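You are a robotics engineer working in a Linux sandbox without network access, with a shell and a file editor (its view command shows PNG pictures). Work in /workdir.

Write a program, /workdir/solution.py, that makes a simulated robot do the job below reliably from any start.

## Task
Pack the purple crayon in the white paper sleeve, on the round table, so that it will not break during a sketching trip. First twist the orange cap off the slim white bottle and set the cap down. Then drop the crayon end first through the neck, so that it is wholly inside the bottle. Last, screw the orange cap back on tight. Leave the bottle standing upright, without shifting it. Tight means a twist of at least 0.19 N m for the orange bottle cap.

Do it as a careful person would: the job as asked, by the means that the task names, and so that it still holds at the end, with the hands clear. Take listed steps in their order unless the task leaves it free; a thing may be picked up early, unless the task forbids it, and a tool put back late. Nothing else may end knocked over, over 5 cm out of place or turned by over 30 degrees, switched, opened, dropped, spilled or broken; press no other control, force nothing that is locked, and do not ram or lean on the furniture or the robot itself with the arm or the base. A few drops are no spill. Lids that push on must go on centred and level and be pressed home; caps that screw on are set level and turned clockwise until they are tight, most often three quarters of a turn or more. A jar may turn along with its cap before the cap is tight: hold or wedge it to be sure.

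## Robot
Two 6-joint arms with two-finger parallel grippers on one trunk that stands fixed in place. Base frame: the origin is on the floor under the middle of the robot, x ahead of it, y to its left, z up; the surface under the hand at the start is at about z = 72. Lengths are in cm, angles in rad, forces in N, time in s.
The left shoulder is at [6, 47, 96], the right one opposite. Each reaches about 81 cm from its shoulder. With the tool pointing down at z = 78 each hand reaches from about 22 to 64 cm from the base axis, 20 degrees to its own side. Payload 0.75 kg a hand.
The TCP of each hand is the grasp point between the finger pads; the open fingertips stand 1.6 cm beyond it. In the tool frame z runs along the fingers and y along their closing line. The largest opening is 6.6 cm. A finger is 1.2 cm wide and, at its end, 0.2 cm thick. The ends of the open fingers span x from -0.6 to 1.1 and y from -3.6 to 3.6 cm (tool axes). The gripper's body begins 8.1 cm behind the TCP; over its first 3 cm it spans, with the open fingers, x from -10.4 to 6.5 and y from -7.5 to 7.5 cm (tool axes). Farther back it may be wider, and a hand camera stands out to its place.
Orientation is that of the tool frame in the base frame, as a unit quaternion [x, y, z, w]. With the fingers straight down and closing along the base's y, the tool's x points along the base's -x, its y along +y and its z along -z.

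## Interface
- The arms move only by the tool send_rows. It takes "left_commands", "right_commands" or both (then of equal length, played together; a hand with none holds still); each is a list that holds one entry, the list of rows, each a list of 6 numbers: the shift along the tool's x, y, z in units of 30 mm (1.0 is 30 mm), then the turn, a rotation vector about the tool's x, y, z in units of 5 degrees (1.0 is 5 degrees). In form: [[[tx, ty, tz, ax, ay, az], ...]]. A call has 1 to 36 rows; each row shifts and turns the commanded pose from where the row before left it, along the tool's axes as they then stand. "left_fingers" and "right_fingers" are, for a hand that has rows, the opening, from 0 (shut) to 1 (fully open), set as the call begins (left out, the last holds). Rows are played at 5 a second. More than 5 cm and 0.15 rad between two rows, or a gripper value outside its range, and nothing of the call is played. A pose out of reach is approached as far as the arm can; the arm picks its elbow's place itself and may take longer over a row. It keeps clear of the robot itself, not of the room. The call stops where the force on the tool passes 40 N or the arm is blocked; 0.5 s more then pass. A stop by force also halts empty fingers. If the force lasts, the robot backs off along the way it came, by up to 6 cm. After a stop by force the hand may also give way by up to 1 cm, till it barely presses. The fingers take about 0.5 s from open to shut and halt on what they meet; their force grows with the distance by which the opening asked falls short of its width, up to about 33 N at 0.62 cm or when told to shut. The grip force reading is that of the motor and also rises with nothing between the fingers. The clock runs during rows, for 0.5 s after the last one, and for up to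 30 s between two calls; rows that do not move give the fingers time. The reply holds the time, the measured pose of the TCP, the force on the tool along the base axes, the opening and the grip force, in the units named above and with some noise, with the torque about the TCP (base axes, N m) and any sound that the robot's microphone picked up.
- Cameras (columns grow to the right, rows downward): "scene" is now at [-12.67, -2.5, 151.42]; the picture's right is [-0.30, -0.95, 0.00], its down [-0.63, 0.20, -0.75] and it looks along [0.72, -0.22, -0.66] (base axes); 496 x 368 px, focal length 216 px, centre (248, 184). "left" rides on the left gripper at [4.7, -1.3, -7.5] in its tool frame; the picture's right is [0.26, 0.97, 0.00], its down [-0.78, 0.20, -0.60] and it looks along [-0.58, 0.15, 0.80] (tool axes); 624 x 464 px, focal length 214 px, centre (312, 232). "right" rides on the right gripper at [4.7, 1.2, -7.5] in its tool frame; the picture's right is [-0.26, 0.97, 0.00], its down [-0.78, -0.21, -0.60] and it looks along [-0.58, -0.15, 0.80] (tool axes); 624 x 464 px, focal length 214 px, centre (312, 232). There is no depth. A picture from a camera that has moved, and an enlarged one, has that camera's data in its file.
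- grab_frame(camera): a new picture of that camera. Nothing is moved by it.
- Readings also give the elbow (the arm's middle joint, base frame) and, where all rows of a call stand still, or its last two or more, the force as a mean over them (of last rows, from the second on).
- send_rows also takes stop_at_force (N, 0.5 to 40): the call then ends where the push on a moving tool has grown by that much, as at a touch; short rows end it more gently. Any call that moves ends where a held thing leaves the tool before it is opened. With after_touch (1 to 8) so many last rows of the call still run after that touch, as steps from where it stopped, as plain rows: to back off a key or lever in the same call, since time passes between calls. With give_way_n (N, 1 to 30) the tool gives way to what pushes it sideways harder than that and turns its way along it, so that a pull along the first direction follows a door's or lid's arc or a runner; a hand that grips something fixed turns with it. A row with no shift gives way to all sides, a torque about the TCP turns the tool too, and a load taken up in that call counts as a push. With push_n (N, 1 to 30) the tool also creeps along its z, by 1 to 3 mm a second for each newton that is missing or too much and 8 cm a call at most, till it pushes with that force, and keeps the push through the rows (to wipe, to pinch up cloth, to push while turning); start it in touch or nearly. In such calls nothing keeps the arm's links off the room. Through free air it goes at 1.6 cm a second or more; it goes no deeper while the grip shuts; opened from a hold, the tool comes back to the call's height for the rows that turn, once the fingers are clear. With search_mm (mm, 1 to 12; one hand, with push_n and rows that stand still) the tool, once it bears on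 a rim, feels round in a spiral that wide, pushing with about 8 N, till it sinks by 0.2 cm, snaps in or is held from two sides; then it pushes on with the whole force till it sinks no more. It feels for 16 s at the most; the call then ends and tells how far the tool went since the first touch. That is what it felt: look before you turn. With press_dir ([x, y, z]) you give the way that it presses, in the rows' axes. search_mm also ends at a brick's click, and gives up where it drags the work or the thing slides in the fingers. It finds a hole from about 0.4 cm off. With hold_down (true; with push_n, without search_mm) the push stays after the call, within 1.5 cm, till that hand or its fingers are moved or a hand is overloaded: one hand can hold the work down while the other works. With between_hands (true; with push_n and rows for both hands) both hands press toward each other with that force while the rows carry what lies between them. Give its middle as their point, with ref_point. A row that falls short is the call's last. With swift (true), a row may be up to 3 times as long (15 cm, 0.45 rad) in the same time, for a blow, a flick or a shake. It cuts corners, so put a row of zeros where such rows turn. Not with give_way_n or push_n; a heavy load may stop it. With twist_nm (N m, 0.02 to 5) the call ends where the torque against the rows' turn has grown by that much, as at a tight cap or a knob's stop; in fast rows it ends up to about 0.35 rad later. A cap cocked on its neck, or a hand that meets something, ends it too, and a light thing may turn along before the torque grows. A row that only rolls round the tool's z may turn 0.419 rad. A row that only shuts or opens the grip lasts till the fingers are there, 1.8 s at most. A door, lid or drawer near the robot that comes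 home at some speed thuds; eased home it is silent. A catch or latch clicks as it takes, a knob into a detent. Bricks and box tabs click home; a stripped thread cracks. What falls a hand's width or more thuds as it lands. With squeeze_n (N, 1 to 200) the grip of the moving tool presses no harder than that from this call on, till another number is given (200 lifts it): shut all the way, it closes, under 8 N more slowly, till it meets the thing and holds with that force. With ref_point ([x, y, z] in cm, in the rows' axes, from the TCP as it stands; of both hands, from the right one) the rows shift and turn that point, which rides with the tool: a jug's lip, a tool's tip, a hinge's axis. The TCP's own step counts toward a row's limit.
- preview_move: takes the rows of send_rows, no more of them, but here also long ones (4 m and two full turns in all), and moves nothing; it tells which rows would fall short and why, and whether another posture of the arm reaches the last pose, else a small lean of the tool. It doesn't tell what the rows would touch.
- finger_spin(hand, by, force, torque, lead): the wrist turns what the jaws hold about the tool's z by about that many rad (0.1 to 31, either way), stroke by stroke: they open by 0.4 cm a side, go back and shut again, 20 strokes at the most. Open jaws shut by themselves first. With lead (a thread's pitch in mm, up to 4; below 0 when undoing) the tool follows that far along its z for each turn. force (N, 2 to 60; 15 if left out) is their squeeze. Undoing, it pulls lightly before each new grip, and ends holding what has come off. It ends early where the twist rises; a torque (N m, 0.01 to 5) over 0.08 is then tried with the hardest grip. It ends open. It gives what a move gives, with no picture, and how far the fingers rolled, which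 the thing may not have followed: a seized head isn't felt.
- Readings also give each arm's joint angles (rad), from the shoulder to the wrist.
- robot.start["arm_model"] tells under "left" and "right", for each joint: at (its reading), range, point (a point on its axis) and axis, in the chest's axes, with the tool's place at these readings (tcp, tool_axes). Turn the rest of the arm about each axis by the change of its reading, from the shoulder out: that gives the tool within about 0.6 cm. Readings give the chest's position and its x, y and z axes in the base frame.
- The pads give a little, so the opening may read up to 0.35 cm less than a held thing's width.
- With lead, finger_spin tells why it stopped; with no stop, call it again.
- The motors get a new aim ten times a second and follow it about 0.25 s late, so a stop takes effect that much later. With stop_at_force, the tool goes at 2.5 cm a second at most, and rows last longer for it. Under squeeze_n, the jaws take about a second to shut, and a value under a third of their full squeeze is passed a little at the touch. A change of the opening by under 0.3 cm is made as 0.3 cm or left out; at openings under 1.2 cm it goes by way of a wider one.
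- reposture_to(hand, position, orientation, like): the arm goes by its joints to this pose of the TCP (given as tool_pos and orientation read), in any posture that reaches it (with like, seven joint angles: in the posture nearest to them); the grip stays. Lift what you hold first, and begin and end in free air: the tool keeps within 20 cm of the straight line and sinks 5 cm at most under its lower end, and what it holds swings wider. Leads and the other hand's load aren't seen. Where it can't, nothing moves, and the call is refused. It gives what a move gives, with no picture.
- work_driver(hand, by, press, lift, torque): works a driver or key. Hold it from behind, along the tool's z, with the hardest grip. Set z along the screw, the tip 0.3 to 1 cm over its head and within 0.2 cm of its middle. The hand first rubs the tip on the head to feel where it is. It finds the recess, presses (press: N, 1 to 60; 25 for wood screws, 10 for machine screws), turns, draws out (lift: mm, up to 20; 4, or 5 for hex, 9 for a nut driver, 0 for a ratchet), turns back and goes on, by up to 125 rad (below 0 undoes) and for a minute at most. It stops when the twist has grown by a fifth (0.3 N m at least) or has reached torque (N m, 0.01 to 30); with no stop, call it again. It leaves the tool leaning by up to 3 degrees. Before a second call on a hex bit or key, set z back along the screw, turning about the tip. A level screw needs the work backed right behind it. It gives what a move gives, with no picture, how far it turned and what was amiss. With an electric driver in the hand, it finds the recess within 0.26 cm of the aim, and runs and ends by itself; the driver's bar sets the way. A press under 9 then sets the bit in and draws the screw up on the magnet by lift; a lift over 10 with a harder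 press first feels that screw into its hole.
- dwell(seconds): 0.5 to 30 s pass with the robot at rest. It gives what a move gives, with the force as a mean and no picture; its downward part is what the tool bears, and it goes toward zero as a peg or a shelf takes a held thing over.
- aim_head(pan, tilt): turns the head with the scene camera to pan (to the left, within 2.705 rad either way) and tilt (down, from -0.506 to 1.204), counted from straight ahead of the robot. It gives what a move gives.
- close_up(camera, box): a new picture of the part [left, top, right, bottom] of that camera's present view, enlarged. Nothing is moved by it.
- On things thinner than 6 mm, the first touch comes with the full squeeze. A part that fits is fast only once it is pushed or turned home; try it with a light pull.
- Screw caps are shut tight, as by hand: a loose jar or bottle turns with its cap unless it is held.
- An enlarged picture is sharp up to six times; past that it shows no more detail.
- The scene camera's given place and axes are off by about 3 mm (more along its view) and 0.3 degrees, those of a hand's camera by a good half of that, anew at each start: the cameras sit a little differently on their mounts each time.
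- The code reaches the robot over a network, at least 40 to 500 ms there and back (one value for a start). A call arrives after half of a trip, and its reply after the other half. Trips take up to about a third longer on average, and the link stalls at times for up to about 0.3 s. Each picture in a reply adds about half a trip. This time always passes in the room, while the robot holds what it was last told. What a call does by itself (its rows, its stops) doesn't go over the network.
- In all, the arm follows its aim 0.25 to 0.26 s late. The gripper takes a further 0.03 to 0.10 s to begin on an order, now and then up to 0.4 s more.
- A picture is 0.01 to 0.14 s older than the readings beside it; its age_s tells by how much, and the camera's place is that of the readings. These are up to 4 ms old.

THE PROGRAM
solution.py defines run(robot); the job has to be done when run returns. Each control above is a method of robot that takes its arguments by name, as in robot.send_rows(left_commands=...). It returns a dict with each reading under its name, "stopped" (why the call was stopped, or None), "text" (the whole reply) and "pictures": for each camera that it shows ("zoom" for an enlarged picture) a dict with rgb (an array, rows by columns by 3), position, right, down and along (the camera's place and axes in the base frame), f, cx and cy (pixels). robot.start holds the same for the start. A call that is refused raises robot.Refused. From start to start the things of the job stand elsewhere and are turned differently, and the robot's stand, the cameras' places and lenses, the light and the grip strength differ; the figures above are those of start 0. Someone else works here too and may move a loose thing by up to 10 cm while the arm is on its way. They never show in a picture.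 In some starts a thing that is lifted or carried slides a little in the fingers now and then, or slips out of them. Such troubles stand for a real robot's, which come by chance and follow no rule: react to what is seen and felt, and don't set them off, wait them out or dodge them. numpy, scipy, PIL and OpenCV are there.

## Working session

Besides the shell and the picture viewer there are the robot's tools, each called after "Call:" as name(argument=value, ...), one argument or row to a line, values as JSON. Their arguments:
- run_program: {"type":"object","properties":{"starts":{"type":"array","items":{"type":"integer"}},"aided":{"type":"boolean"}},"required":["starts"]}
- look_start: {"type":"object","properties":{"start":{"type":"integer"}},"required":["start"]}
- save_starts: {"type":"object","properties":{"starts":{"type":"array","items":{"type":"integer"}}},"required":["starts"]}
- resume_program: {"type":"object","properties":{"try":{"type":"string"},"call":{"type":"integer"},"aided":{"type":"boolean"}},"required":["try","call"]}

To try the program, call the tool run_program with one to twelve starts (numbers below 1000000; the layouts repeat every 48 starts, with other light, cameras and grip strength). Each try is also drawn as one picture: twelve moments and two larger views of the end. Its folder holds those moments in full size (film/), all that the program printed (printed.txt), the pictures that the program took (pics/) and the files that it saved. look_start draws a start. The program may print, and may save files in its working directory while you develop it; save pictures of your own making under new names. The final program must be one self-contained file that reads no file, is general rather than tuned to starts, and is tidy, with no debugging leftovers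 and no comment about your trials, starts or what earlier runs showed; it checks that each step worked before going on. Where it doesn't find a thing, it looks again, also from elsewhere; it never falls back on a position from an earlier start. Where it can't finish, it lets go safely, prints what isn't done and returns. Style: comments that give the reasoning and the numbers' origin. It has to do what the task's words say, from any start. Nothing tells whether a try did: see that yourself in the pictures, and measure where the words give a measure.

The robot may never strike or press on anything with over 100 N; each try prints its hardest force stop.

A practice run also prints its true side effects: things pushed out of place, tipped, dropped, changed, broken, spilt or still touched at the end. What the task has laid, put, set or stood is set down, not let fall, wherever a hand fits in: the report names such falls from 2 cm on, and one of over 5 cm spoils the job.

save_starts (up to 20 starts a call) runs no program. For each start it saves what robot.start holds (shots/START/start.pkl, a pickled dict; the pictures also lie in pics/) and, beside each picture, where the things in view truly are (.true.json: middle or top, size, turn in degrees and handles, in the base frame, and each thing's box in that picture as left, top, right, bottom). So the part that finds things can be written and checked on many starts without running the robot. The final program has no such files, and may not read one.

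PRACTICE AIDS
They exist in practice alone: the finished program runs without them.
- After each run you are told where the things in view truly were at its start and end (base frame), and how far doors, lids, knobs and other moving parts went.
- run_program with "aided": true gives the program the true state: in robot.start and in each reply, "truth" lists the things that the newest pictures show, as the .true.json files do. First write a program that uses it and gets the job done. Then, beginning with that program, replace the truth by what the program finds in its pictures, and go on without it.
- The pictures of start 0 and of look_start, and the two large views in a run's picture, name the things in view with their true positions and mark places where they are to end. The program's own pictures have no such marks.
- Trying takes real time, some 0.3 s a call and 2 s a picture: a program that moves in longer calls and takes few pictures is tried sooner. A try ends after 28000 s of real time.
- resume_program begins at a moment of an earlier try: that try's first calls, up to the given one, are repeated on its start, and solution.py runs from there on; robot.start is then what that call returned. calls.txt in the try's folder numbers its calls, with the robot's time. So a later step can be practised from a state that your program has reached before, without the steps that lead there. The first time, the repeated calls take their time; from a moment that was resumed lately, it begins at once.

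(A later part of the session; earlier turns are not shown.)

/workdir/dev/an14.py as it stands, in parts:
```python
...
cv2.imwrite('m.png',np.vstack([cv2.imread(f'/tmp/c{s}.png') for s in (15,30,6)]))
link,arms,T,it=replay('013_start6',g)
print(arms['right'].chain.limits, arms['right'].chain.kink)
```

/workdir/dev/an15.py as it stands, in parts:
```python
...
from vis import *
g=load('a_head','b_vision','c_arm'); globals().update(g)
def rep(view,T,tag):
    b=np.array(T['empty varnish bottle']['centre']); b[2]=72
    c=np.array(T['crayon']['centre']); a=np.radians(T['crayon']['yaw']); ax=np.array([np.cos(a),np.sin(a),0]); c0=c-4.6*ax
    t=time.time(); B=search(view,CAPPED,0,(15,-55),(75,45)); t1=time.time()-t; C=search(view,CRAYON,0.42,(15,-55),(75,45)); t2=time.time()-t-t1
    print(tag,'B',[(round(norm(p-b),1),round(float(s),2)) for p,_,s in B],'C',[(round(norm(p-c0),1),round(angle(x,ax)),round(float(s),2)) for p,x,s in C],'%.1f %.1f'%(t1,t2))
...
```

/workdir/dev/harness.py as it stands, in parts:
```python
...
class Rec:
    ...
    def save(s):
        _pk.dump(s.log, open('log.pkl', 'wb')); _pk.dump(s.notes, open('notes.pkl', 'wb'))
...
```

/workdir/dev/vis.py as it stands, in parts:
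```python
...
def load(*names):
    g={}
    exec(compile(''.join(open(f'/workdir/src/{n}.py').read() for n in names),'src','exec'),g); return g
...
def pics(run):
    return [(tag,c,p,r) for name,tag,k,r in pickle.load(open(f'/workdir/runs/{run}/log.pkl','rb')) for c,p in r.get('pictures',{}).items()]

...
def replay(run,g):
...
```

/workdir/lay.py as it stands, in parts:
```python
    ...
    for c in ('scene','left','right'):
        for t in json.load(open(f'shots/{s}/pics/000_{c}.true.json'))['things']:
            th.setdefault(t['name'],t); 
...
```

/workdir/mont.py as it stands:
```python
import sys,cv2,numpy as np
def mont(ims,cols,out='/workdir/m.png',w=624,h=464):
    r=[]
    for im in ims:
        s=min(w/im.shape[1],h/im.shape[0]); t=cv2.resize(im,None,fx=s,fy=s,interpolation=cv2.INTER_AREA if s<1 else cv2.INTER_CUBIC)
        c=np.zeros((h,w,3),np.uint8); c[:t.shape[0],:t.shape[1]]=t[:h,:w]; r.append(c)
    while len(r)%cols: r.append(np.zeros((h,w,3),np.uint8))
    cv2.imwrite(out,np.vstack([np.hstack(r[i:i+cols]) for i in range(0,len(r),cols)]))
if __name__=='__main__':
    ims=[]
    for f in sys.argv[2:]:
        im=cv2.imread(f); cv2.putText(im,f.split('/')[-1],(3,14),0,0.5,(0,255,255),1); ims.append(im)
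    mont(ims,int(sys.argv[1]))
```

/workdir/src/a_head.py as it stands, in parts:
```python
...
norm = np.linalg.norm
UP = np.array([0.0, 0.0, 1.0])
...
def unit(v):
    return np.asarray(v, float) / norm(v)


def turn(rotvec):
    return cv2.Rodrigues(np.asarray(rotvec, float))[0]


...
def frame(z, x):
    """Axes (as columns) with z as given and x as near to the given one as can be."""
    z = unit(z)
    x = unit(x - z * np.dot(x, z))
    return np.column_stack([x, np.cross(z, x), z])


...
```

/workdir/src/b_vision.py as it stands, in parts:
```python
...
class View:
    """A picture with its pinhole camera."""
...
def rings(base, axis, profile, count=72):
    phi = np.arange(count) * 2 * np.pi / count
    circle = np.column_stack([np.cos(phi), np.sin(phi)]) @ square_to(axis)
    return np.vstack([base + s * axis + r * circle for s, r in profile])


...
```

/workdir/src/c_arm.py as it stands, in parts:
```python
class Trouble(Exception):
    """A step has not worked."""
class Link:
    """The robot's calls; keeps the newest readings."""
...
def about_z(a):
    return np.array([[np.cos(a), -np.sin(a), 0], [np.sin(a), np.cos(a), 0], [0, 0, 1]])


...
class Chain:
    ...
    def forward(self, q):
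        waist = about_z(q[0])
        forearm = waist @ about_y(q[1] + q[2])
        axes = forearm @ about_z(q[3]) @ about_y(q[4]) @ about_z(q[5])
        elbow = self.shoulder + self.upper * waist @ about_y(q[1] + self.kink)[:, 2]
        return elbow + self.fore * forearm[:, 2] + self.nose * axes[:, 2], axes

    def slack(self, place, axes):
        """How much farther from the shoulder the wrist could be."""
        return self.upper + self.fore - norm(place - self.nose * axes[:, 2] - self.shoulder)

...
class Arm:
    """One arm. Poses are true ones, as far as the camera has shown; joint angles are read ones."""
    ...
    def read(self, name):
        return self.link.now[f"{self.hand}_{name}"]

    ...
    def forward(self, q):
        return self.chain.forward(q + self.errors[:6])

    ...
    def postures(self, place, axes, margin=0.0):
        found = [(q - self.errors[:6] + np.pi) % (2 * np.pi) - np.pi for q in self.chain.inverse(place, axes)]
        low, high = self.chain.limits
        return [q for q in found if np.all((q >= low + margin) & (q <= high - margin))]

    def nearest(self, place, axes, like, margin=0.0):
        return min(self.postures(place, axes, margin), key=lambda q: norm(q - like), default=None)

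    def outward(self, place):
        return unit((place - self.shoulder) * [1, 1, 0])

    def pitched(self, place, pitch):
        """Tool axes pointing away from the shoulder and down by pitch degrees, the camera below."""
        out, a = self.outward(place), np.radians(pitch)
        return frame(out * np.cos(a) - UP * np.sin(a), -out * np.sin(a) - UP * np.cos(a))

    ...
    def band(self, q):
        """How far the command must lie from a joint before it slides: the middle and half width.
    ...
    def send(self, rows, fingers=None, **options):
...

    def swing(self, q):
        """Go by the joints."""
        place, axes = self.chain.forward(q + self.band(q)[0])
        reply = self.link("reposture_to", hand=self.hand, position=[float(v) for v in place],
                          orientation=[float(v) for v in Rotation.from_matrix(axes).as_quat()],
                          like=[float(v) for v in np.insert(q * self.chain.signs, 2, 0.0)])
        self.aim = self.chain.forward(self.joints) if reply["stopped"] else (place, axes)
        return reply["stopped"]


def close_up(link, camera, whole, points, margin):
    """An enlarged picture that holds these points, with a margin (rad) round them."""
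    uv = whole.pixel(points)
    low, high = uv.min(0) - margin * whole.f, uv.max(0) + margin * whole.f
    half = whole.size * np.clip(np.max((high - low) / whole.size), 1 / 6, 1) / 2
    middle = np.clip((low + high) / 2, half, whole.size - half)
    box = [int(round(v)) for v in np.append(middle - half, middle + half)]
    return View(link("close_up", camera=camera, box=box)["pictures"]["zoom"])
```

View /workdir/m.png

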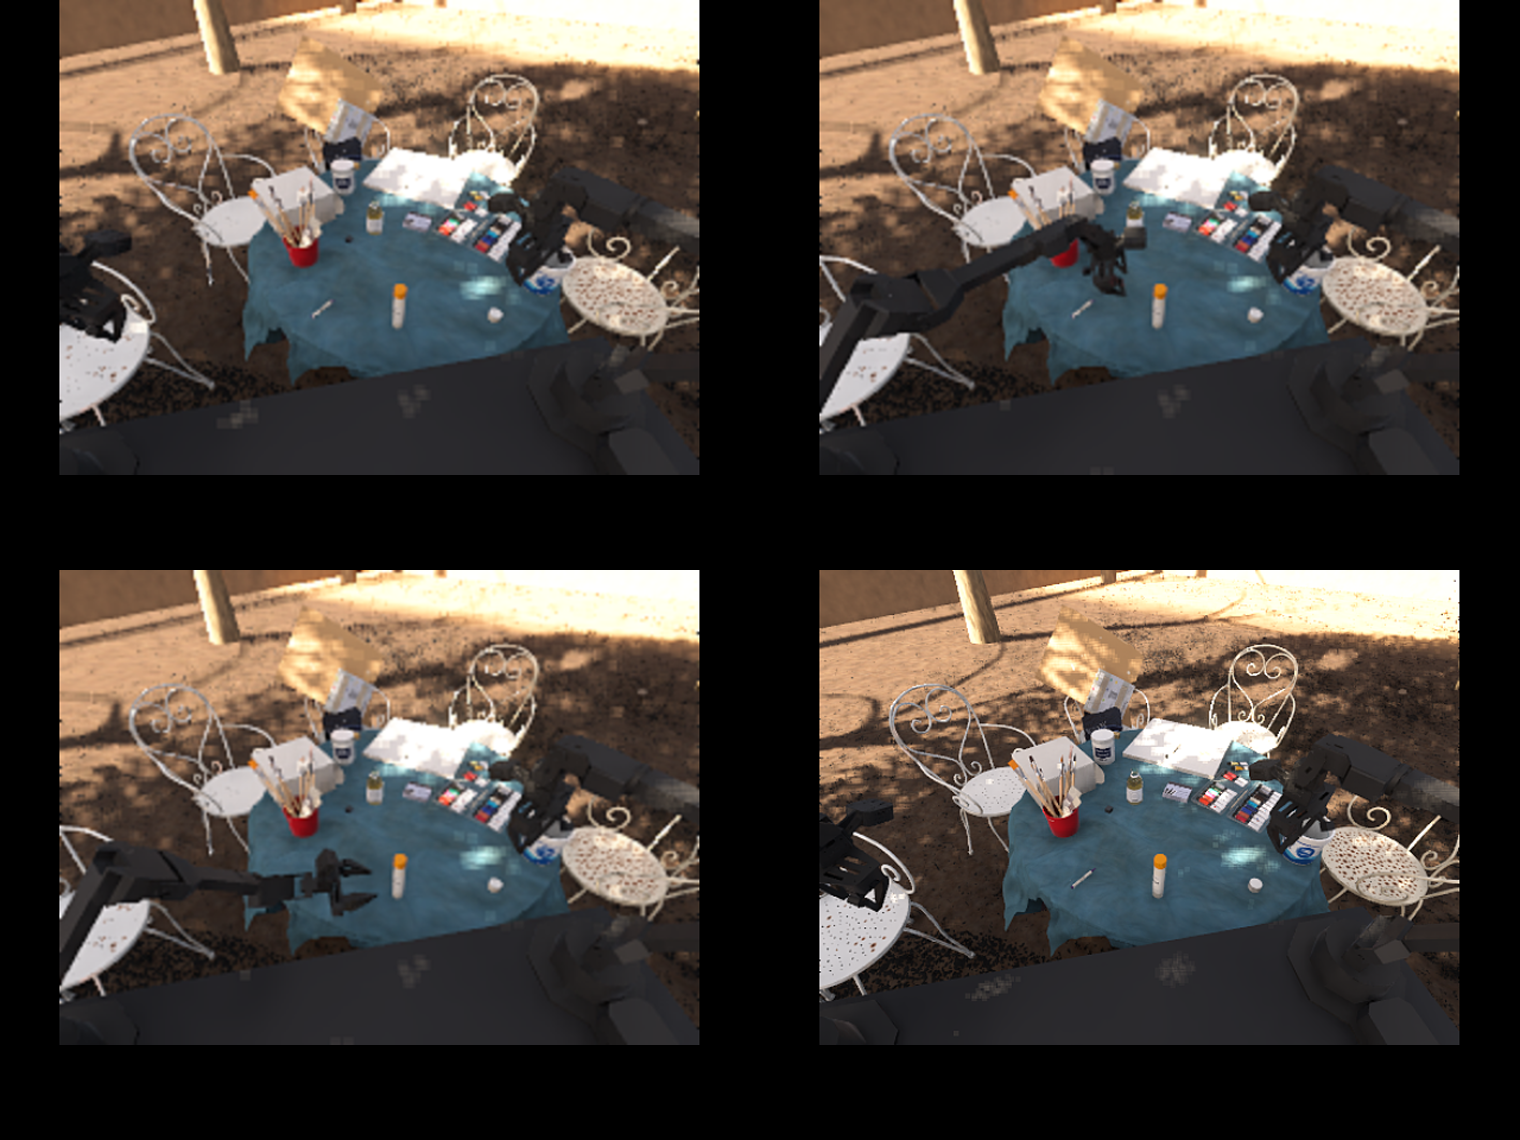

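```bash
cd /workdir; cat > dev/an17.py <<'E'
import sys,time,json,os; sys.path.insert(0,'dev')
from vis import *
from itertools import product
from scipy.spatial.distance import cdist
g=load('a_head','b_vision','c_arm'); globals().update(g)
np.set_printoptions(legacy='1.25',precision=2)
link,arms,T,it=replay('013_start6',g)
HULL=np.array([(x,y,z) for x in np.linspace(-10.4,6.5,7) for y in np.linspace(-7.5,7.5,7) for z in(-8.1,-11.5)]+[(x,y,z) for x in(-4,0,4) for y in(-4,0,4) for z in(-15,-19,-23)]+[(0,y*(2+(1.6-z)*.25),z) for y in(-1,1) for z in(1.6,-1,-3.5,-6)])
def spot(b):
    best=[]
    for t,h in(('left','right'),('right','left')):
        dt,dh=[norm(b[:2]-arms[a].shoulder[:2]) for a in(t,h)]
        if dt<=57.3 and dh<=78: return b
    G=np.mgrid[20:70:.5,-40:40:.5].reshape(2,-1).T
    dl,dr=[norm(G-arms[a].shoulder[:2],axis=1) for a in('left','right')]
    G=G[(np.minimum(dl,dr)<=56)&(np.maximum(dl,dr)<=76.5)]
    return np.append(G[norm(G-b[:2],axis=1).argmin()],72)
def plan(c,ax,b):
    ob=rings(b,UP,[(s,1.5) for s in np.arange(0,15.1,1.5)],6); out=[]
    for (h,arm),end,tilt,lean,off in product(arms.items(),(1,-1),(30,22,14),(0,5,-5,10,-10),(1,0,2)):
        e=ax*end; t=np.radians(tilt)
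        axes=turn(e*np.radians(lean))@frame(e*np.sin(t)-UP*np.cos(t),e)
        p=c-off*e-1.45*axes[:,2]
        qs=[q for q in arm.postures(p,axes,0.08) if abs(q[4])>0.3]
        if not qs or arm.chain.slack(p,axes)<0.7: continue
        q=qs[0]; q2=arm.nearest(p+10*UP,axes,q,0.05)
        if q2 is None or np.abs(q2-q).max()>0.9 or abs(q2[4])<0.25: continue
        cl=cdist(p+HULL@axes.T,ob).min()
        if cl<2.5: continue
        P=b+21.5*UP; ins=None
        for yaw in(0,15,-15,30,-30):
            A=about_z(np.radians(yaw))@arm.pitched(P,tilt); PP=P-1.45*A[:,2]
            qq=[q for q in arm.postures(PP,A,0.1) if abs(q[4])>0.3]
            if qq and arm.chain.slack(PP,A)>0.7: ins=yaw,qq[0]; break
        if ins is None: continue
        out.append((abs(lean)/5+(30-tilt)/16+abs(off-1)*.5+max(0,5-cl)*.5+(end<0)*.3+abs(ins[0])/30,h,end,tilt,lean,off,round(cl,1),q.round(1),ins[0],ins[1].round(1)))
    return sorted(out,key=lambda r:r[0])
L=[]
for s in sorted(int(d) for d in os.listdir('shots')):
    th={}
    for c in ('scene','left','right'):
        for t in json.load(open(f'shots/{s}/pics/000_{c}.true.json'))['things']: th.setdefault(t['name'],t)
    b=np.array(th['empty varnish bottle']['centre']); b[2]=72; c=np.array(th['crayon']['centre']); a=np.radians(th['crayon']['yaw'])
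    L.append((s,b,c,a)); w=spot(b); P=plan(c,np.array([np.cos(a),np.sin(a),0]),w)
    print(s,b[:2],'carry %.1f'%norm(w-b),'bc %.0f'%norm(w-c),len(P),P[0][1:] if P else '-----')
pickle.dump(L,open('dev/layouts.pkl','wb'))
rng=np.random.default_rng(0); bad=0
for s,b,c,a in L*3:
    w=spot(b); a=rng.uniform(0,6.28)
    if not plan(c,np.array([np.cos(a),np.sin(a),0]),w): bad+=1; print('bad',s,round(norm(w-c)),round(np.degrees(a)),end='; ')
print(bad)
E
python dev/an17.py
```

```text
0 [ 54.2 -12.2] carry 3.7 bc 19 94 ('left', 1, 30, 0, 1, 10.8, array([-1.1,  1. ,  1. ,  0.6,  1.1,  1.3]), 0, array([-0.9,  0.9,  0.8,  0. ,  0.4,  0. ]))
1 [ 38.5 -16.3] carry 0.0 bc 15 30 ('right', -1, 30, 0, 1, 6.1, array([0.4, 1.1, 0.9, 0.6, 1.1, 1.4]), 15, array([ 0.6,  0. ,  2.4,  2.1,  0.4, -2.4]))
2 [ 41.4 -22.6] carry 1.6 bc 32 115 ('left', 1, 30, 0, 1, 12.8, array([-1. ,  1.1,  1. ,  0.3,  1.5,  0.6]), 0, array([-1.1,  1. ,  0.7,  0. ,  0.4,  0. ]))
3 [ 58.6 -25.4] carry 13.1 bc 22 32 ('left', -1, 30, 0, 1, 10.9, array([-0.9,  1.1,  0.9,  0.6,  1.1,  1.4]), 0, array([-1. ,  1. ,  0.7,  0. ,  0.4,  0. ]))
4 [ 38.8 -19.6] carry 0.0 bc 24 92 ('right', -1, 30, 0, 1, 6.7, array([0.9, 1. , 1.2, 0.5, 0.6, 2.2]), 0, array([ 0.7, -0.1,  2.5,  0. , -0.3, -0. ]))
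5 [36.3 -7.4] carry 0.0 bc 21 42 ('left', 1, 30, 0, 1, 17.3, array([-0.5,  1. ,  1.2, -0.6,  0.9, -1.5]), 15, array([-1.2,  0.5,  1.6,  1.6,  0.3, -1.8]))
6 [55.2 -7.2] carry 7.4 bc 12 0 -----
7 [ 53.1 -13.8] carry 2.1 bc 9 1 ('right', -1, 22, 10, 2, 2.9, array([0.7, 0.7, 1.9, 0.7, 0.4, 2.3]), 0, array([ 0.6,  0.3,  2.1,  0. , -0.4,  0. ]))
8 [ 53.5 -15.4] carry 2.7 bc 30 88 ('left', 1, 30, 0, 1, 25.6, array([-0.4,  0.9,  1.4, -0.7,  0.9, -1.2]), 0, array([-0.9,  1. ,  0.8,  0. ,  0.4,  0. ]))
9 [ 39.  -15.7] carry 0.0 bc 24 134 ('left', 1, 30, 0, 1, 15.4, array([-0.8,  0.9,  1.4, -0.6,  1.1, -0.9]), 15, array([-1.2,  0.7,  1.2,  1. ,  0.4, -1.1]))
10 [ 36.7 -15.6] carry 0.0 bc 22 42 ('left', 1, 30, 0, 1, 13.4, array([-0.9,  0.9,  1.3,  0.4,  0.4,  2.5]), 15, array([-1.2,  0.7,  1.2,  1. ,  0.4, -1.2]))
11 [42.6 -4.4] carry 0.0 bc 13 28 ('left', 1, 22, 0, 1, 6.4, array([-0.9,  0.7,  1.7,  0.3,  0.3,  2.7]), 15, array([-1.1,  0.5,  1.7,  2.1,  0.4, -2.3]))
12 [37.6 -6.2] carry 0.0 bc 14 17 ('right', -1, 30, 0, 2, 5.3, array([0.6, 1.1, 0.9, 0.6, 1.1, 1.6]), 15, array([ 0.8,  0.2,  2.1,  2. ,  0.4, -2.3]))
13 [ 41.5 -10.8] carry 0.0 bc 16 43 ('left', 1, 30, 0, 1, 6.4, array([-0.9,  0.9,  1.3,  0.6,  0.6,  2.1]), 15, array([-1.1,  0.6,  1.3,  1.2,  0.3, -1.3]))
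14 [ 46.6 -23.1] carry 4.6 bc 10 24 ('right', 1, 30, 0, 1, 3.4, array([ 1. ,  0.8,  1.5, -0.7,  0.8, -1.3]), 15, array([ 0.5,  0.1,  2.3,  2.1,  0.4, -2.3]))
15 [43.6  7.9] carry 0.0 bc 14 24 ('left', -1, 30, 0, 1, 12.6, array([-0.5,  0.5,  2.3, -1.7,  0.3, -0.8]), 15, array([-0.9,  0.3,  2. ,  1.9,  0.4, -2.2]))
16 [ 47.  -26.9] carry 8.2 bc 25 112 ('left', 1, 30, 0, 1, 18.3, array([-0.7,  1. ,  1.1, -0.6,  1.2, -1.2]), 0, array([-1.1,  1. ,  0.7,  0. ,  0.4, -0. ]))
17 [ 44.5 -10.5] carry 0.0 bc 12 68 ('right', 1, 30, 0, 1, 8.4, array([ 1.2,  1. ,  1.1, -0.4,  1.4, -0.8]), 15, array([ 0.6,  0.2,  2. ,  2. ,  0.4, -2.2]))
18 [ 56.4 -24.7] carry 11.2 bc 21 18 ('left', -1, 30, -5, 1, 16.0, array([-0.7,  0.9,  1.5, -0.3,  0.3, -2.8]), 0, array([-1. ,  1. ,  0.7,  0. ,  0.4,  0. ]))
19 [ 36.3 -16. ] carry 0.0 bc 22 19 ('left', 1, 30, -5, 0, 14.5, array([-0.8,  0.8,  1.5, -0.5,  0.3, -2.6]), 15, array([-1.2,  0.7,  1.2,  1. ,  0.4, -1.2]))
20 [55.9 -9.8] carry 6.3 bc 16 53 ('right', -1, 22, 0, 1, 8.0, array([ 1. ,  0.7,  1.7, -0.5,  0.4, -2.3]), 0, array([ 0.7,  0.3,  2. ,  0. , -0.4,  0. ]))
21 [ 47.9 -16.8] carry 0.0 bc 15 0 -----
22 [ 33.7 -10.5] carry 0.0 bc 14 0 -----
23 [ 56.6 -12.5] carry 5.8 bc 25 85 ('left', -1, 30, 0, 1, 17.3, array([-1.1,  0.8,  1.6,  0.8,  0.7,  1.4]), 0, array([-0.9,  0.9,  0.8,  0. ,  0.4,  0. ]))
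24 [ 43.7 -20.8] carry 0.0 bc 31 41 ('left', -1, 30, 5, 1, 22.7, array([-0.9,  0.7,  1.8,  1. ,  0.3,  1.8]), 0, array([-1.1,  1.1,  0.6,  0. ,  0.5, -0. ]))
25 [ 40.7 -22.3] carry 0.0 bc 19 0 -----
26 [ 50.2 -17. ] carry 0.0 bc 15 66 ('left', -1, 30, 0, 1, 12.1, array([-1.1,  1. ,  1.1,  0.3,  0.5,  2.7]), 0, array([-1. ,  1.1,  0.5,  0. ,  0.5,  0. ]))
27 [ 49.4 -19.2] carry 2.8 bc 22 38 ('left', 1, 30, 0, 1, 19.1, array([-0.6,  1. ,  1.2, -0.6,  0.7, -2. ]), 0, array([-1. ,  1. ,  0.7,  0. ,  0.4,  0. ]))
28 [ 34.9 -19.3] carry 0.0 bc 15 64 ('left', -1, 30, 0, 1, 10.3, array([-0.9,  0.9,  1.3, -0.7,  0.8, -1.6]), 15, array([-1.2,  0.8,  1. ,  0.9,  0.4, -1. ]))
29 [ 34.2 -18. ] carry 0.0 bc 16 64 ('left', -1, 30, 0, 1, 11.8, array([-1. ,  0.8,  1.6, -0.8,  0.6, -1.6]), 15, array([-1.3,  0.7,  1.2,  1. ,  0.4, -1.1]))
30 [ 61.1 -18.5] carry 10.9 bc 26 96 ('left', 1, 30, 0, 1, 17.7, array([-0.6,  1. ,  1.1, -0.5,  1.3, -1. ]), 0, array([-0.9,  1. ,  0.8,  0. ,  0.4,  0. ]))
31 [52.4 -3.6] carry 7.6 bc 24 133 ('left', 1, 30, 0, 1, 15.0, array([-1.2,  0.9,  1.4,  0.5,  1.1,  0.9]), 15, array([-1. ,  0.7,  1.3,  1.1,  0.4, -1.2]))
32 [44.1 -3.5] carry 1.9 bc 6 0 -----
33 [50.4 -1.1] carry 8.0 bc 16 111 ('left', 1, 30, 0, 1, 9.9, array([-0.6,  0.9,  1.3, -0.6,  1. , -1.1]), 15, array([-1. ,  0.6,  1.5,  1.3,  0.3, -1.5]))
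bad 6 12 218; bad 7 9 262; bad 21 15 45; bad 6 12 206; bad 13 16 224; bad 14 10 30; bad 21 15 54; bad 1 15 38; bad 21 15 262; 9
```

```bash
cd /workdir; cat > dev/e11.py <<'E'

def run(robot):
    robot=Rec(robot); link=Link(robot)
    try:
        L,R=Arm(link,'left'),Arm(link,'right')
        p=np.array([24,-38,104.]); R.swing(R.nearest(p,R.pitched(p,90),np.array([0,0,2,0,1.4,0])))
        scene=View(robot.start['pictures']['scene'])
        p=np.array([42,5,108.]); sight=unit(p-scene.eye); out=L.outward(p); z=unit(out-sight*(out@sight))
        for ax in (frame(z,sight),frame(z,np.cross(z,sight))):
            L.swing(L.nearest(p,ax,L.joints))
            P,A=L.pose; close_up(link,'scene',scene,np.array([P-20*A[:,2],P+2*A[:,2]]),0.08)
        L.send([[0.]*6]*3,fingers=0.8); close_up(link,'scene',scene,np.array([P-20*A[:,2],P+2*A[:,2]]),0.08); link('grab_frame',camera='left')
        L.swing(L.nearest(p,frame(z,sight),L.joints));P,A=L.pose; close_up(link,'scene',scene,np.array([P-20*A[:,2],P+2*A[:,2]]),0.08)
        L.send([[0.]*6]*3,fingers=3.0); link('grab_frame',camera='left')
        L.send([[0.]*6]*3,fingers=6.6); link('grab_frame',camera='left')
    finally: robot.save()
E
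cat src/a_head.py src/b_vision.py src/c_arm.py dev/harness.py dev/e11.py > solution.py
```

```text
(no output)
```

Call:
run_program(
  starts=[0],
)

```text
start 0: the program crashed; ended at 2 s after 2 calls; force stops 0; side effects: none; picture: runs/014_start0/film.png
truly, at the start (base frame, cm): empty varnish bottle middle [54.2, -12.2, 79.5], turned -52.0 degrees; crayon middle [39.4, 1.5, 72.4], turned 23.0 degrees; orange bottle cap middle [54.2, -12.2, 86.6], turned -52.0 degrees; white bottle cap middle [30.0, -40.0, 73.1], turned -135.0 degrees
truly, at the end (base frame, cm): empty varnish bottle middle [54.2, -12.2, 79.5], turned -52.0 degrees; crayon middle [39.4, 1.5, 72.4], turned 23.0 degrees; white bottle cap middle [30.0, -40.0, 73.1], turned -135.0 degrees; water tub middle [39.7, -59.0, 78.2], turned -153.0 degrees; orange bottle cap middle [54.2, -12.2, 86.6], turned -52.0 degrees; paint tube middle [54.6, -48.5, 72.7], turned 130.0 degrees
Traceback (most recent call last):
  File "solution.py", line 587, in run
    L.swing(L.nearest(p,ax,L.joints))
    ~~~~~~~^^^^^^^^^^^^^^^^^^^^^^^^^^
  File "solution.py", line 524, in swing
    reply = self.link("reposture_to", hand=self.hand, position=[float(v) for v in place],
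  File "solution.py", line 307, in __call__
    raise Trouble(f"{name} was refused: {refusal}") from None
<run_path>.Trouble: reposture_to was refused: it found no way there; nothing moved
```

```bash
cd /workdir; python - <<'E'
s=open('src/c_arm.py').read()
a=s.index('    def swing(self, q):'); b=s.index('def close_up(')
s=s[:a]+'''    def swing(self, goal):
        """Go by the joints, in pieces short enough for the tool to stay near their straight lines."""
        start = self.joints
        count = int(np.abs(goal - start)[:5].max() / 1.2) + 1
        for q in np.linspace(start, goal, count + 1)[1:]:
            self.aim = place, axes = self.chain.forward(q + self.band(q)[0])
            reply = self.link("reposture_to", hand=self.hand, position=[float(v) for v in place],
                              orientation=[float(v) for v in Rotation.from_matrix(axes).as_quat()],
                              like=[float(v) for v in np.insert(q * self.chain.signs, 2, 0.0)])
            if reply["stopped"]:
                self.aim = self.chain.forward(self.joints)
                raise Trouble(f"the {self.hand} arm was stopped: {reply['stopped']}")


'''+s[b:]
open('src/c_arm.py','w').write(s)
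E
cat src/a_head.py src/b_vision.py src/c_arm.py dev/harness.py dev/e11.py > solution.py
```

```text
(no output)
```

Call:
run_program(
  starts=[0],
  aided=true,
)

```text
start 0: the program ran to its end; ended at 17 s after 16 calls; force stops 0; side effects: none; picture: runs/015_start0/film.png
truly, at the start (base frame, cm): empty varnish bottle middle [54.2, -12.2, 79.5], turned -52.0 degrees; crayon middle [39.4, 1.5, 72.4], turned 23.0 degrees; orange bottle cap middle [54.2, -12.2, 86.6], turned -52.0 degrees; white bottle cap middle [30.0, -40.0, 73.1], turned -135.0 degrees
truly, at the end (base frame, cm): empty varnish bottle middle [54.2, -12.2, 79.5], turned -52.0 degrees; crayon middle [39.4, 1.5, 72.4], turned 23.0 degrees; orange bottle cap middle [54.2, -12.2, 86.6], turned -52.0 degrees; white bottle cap middle [30.0, -40.0, 73.1], turned -135.0 degrees; narrow white paintbrush middle [62.2, 11.1, 79.2], turned -157.0 degrees; capped round paintbrush middle [68.4, 10.0, 85.7], turned -147.0 degrees; black round paintbrush middle [67.0, 8.5, 84.4], turned -153.0 degrees; fine round paintbrush middle [67.3, 9.6, 83.2], turned -130.0 degrees; wide white paintbrush middle [65.2, 11.2, 79.3], turned -138.0 degrees; wide orange flat paintbrush middle [65.4, 18.1, 83.9], turned -107.0 degrees; brown round paintbrush middle [67.7, 9.9, 82.8], turned -130.0 degrees; water tub middle [39.7, -59.0, 78.2], turned -153.0 degrees; dark flat paintbrush middle [66.9, 16.8, 83.5], turned -115.0 degrees; orange round paintbrush middle [68.5, 12.0, 84.0], turned -142.0 degrees; medium flat paintbrush middle [67.2, 14.9, 82.1], turned -99.0 degrees; small dark flat paintbrush middle [66.5, 16.0, 81.7], turned -114.0 degrees
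```

```bash
cd /workdir; python - <<'E'
import sys; sys.path.insert(0,'dev')
from vis import *
ims=[np.ascontiguousarray(p['rgb'][:,:,::-1]) for t,c,p,r in pics('015_start0')[3:]]
ims=[(255*(i/255.)**0.6).astype(np.uint8) for i in ims]
mont([ims[i] for i in (0,1,4,3,5,6)],3,w=520,h=390)
E
```

```text
(no output)
```

View /workdir/m.png

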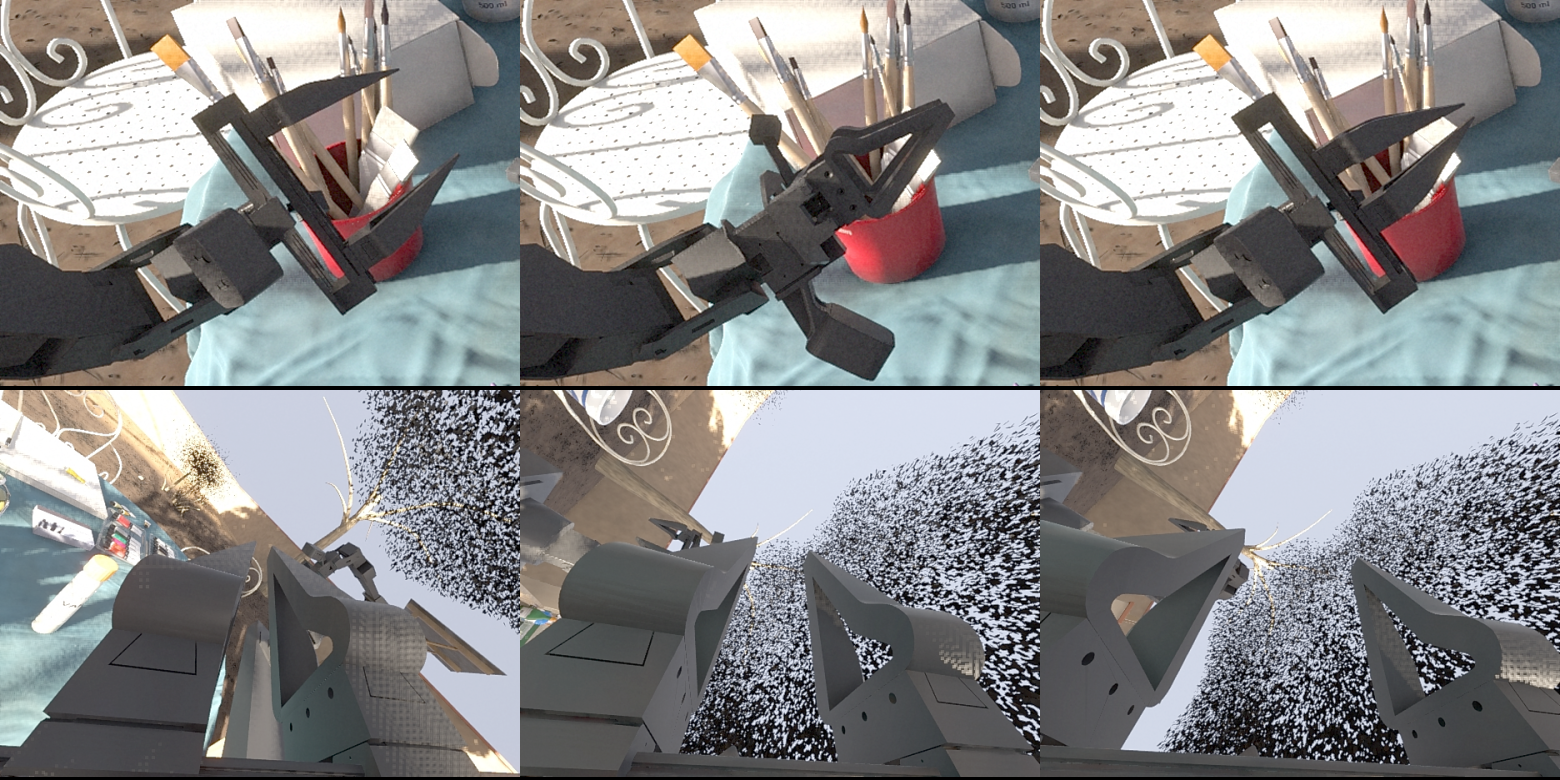

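```bash
cd /workdir; python - <<'E'
s=open('dev/an17.py').read()
a=s.index('HULL='); b=s.index('def spot')
s=s[:a]+'''def block(x,y,z): return [p for p in product(*[np.linspace(a,b,int((b-a)/2.6)+2) for a,b in(x,y,z)])]
HULL=np.array(block((-2.6,2.6),(-7.5,7.5),(-11.5,-7.5))+block((-10.4,6.5),(-2.3,2.3),(-13,-8))+block((-3,3),(-3,3),(-24,-13))+[(x*(0.85+.3*d),y*(1.6+.3*d),1.6-d) for x in(-1,0,1) for y in(-1,1) for d in(0,2.3,4.6,7)])
print(len(HULL))
'''+s[b:]
s=s.replace("(30,22,14),(0,5,-5,10,-10),(1,0,2)","(30,22,14),(0,5,-5,10,-10),(1,0,2)").replace("if cl<2.5","if cl<2.0")
s=s.replace("print(s,b[:2],'carry","if len(P)<25: print(s,c[:2],round(np.degrees(a)),b[:2],'carry")
open('dev/an17.py','w').write(s)
E
python dev/an17.py
```

```text
276
6 [52.  -0.9] 68 [55.2 -7.2] carry 7.4 bc 12 0 -----
7 [ 42.  -12.4] -130 [ 53.1 -13.8] carry 2.1 bc 9 12 ('right', -1, 14, 0, 1, 3.9, array([0.8, 0.7, 1.7, 0.1, 0.5, 3. ]), 0, array([ 0.6,  0.4,  2.1,  0. , -0.6,  0. ]))
12 [51.1 -4.6] -75 [37.6 -6.2] carry 0.0 bc 14 22 ('right', -1, 30, 0, 2, 7.3, array([0.6, 1.1, 0.9, 0.6, 1.1, 1.6]), 15, array([ 0.8,  0.2,  2.1,  2. ,  0.4, -2.3]))
15 [35.6 19.9] 107 [43.6  7.9] carry 0.0 bc 14 24 ('left', -1, 30, 0, 1, 12.5, array([-0.5,  0.5,  2.3, -1.7,  0.3, -0.8]), 15, array([-0.9,  0.3,  2. ,  1.9,  0.4, -2.2]))
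18 [50.2  5.9] 136 [ 56.4 -24.7] carry 11.2 bc 21 18 ('left', -1, 30, -5, 1, 18.5, array([-0.7,  0.9,  1.5, -0.3,  0.3, -2.8]), 0, array([-1. ,  1. ,  0.7,  0. ,  0.4,  0. ]))
19 [45.2  4. ] -52 [ 36.3 -16. ] carry 0.0 bc 22 19 ('left', 1, 30, -5, 0, 16.4, array([-0.8,  0.8,  1.5, -0.5,  0.3, -2.6]), 15, array([-1.2,  0.7,  1.2,  1. ,  0.4, -1.2]))
21 [56.6 -4.6] -154 [ 47.9 -16.8] carry 0.0 bc 15 12 ('right', -1, 22, 0, 1, 3.4, array([ 0.7,  1.1,  0.8, -0.1,  0.8, -2.8]), 0, array([ 0.6,  0.2,  2.2,  0. , -0.5,  0. ]))
22 [43.7 -0.8] 30 [ 33.7 -10.5] carry 0.0 bc 14 0 -----
25 [44.1 -4. ] 51 [ 40.7 -22.3] carry 0.0 bc 19 16 ('right', 1, 22, 5, 1, 4.4, array([0.8, 0.8, 1.5, 0.2, 0.5, 2.9]), 0, array([ 0.6, -0. ,  2.5,  0. , -0.6, -0. ]))
bad 6 12 218; bad 21 15 45; bad 21 15 54; 3
```

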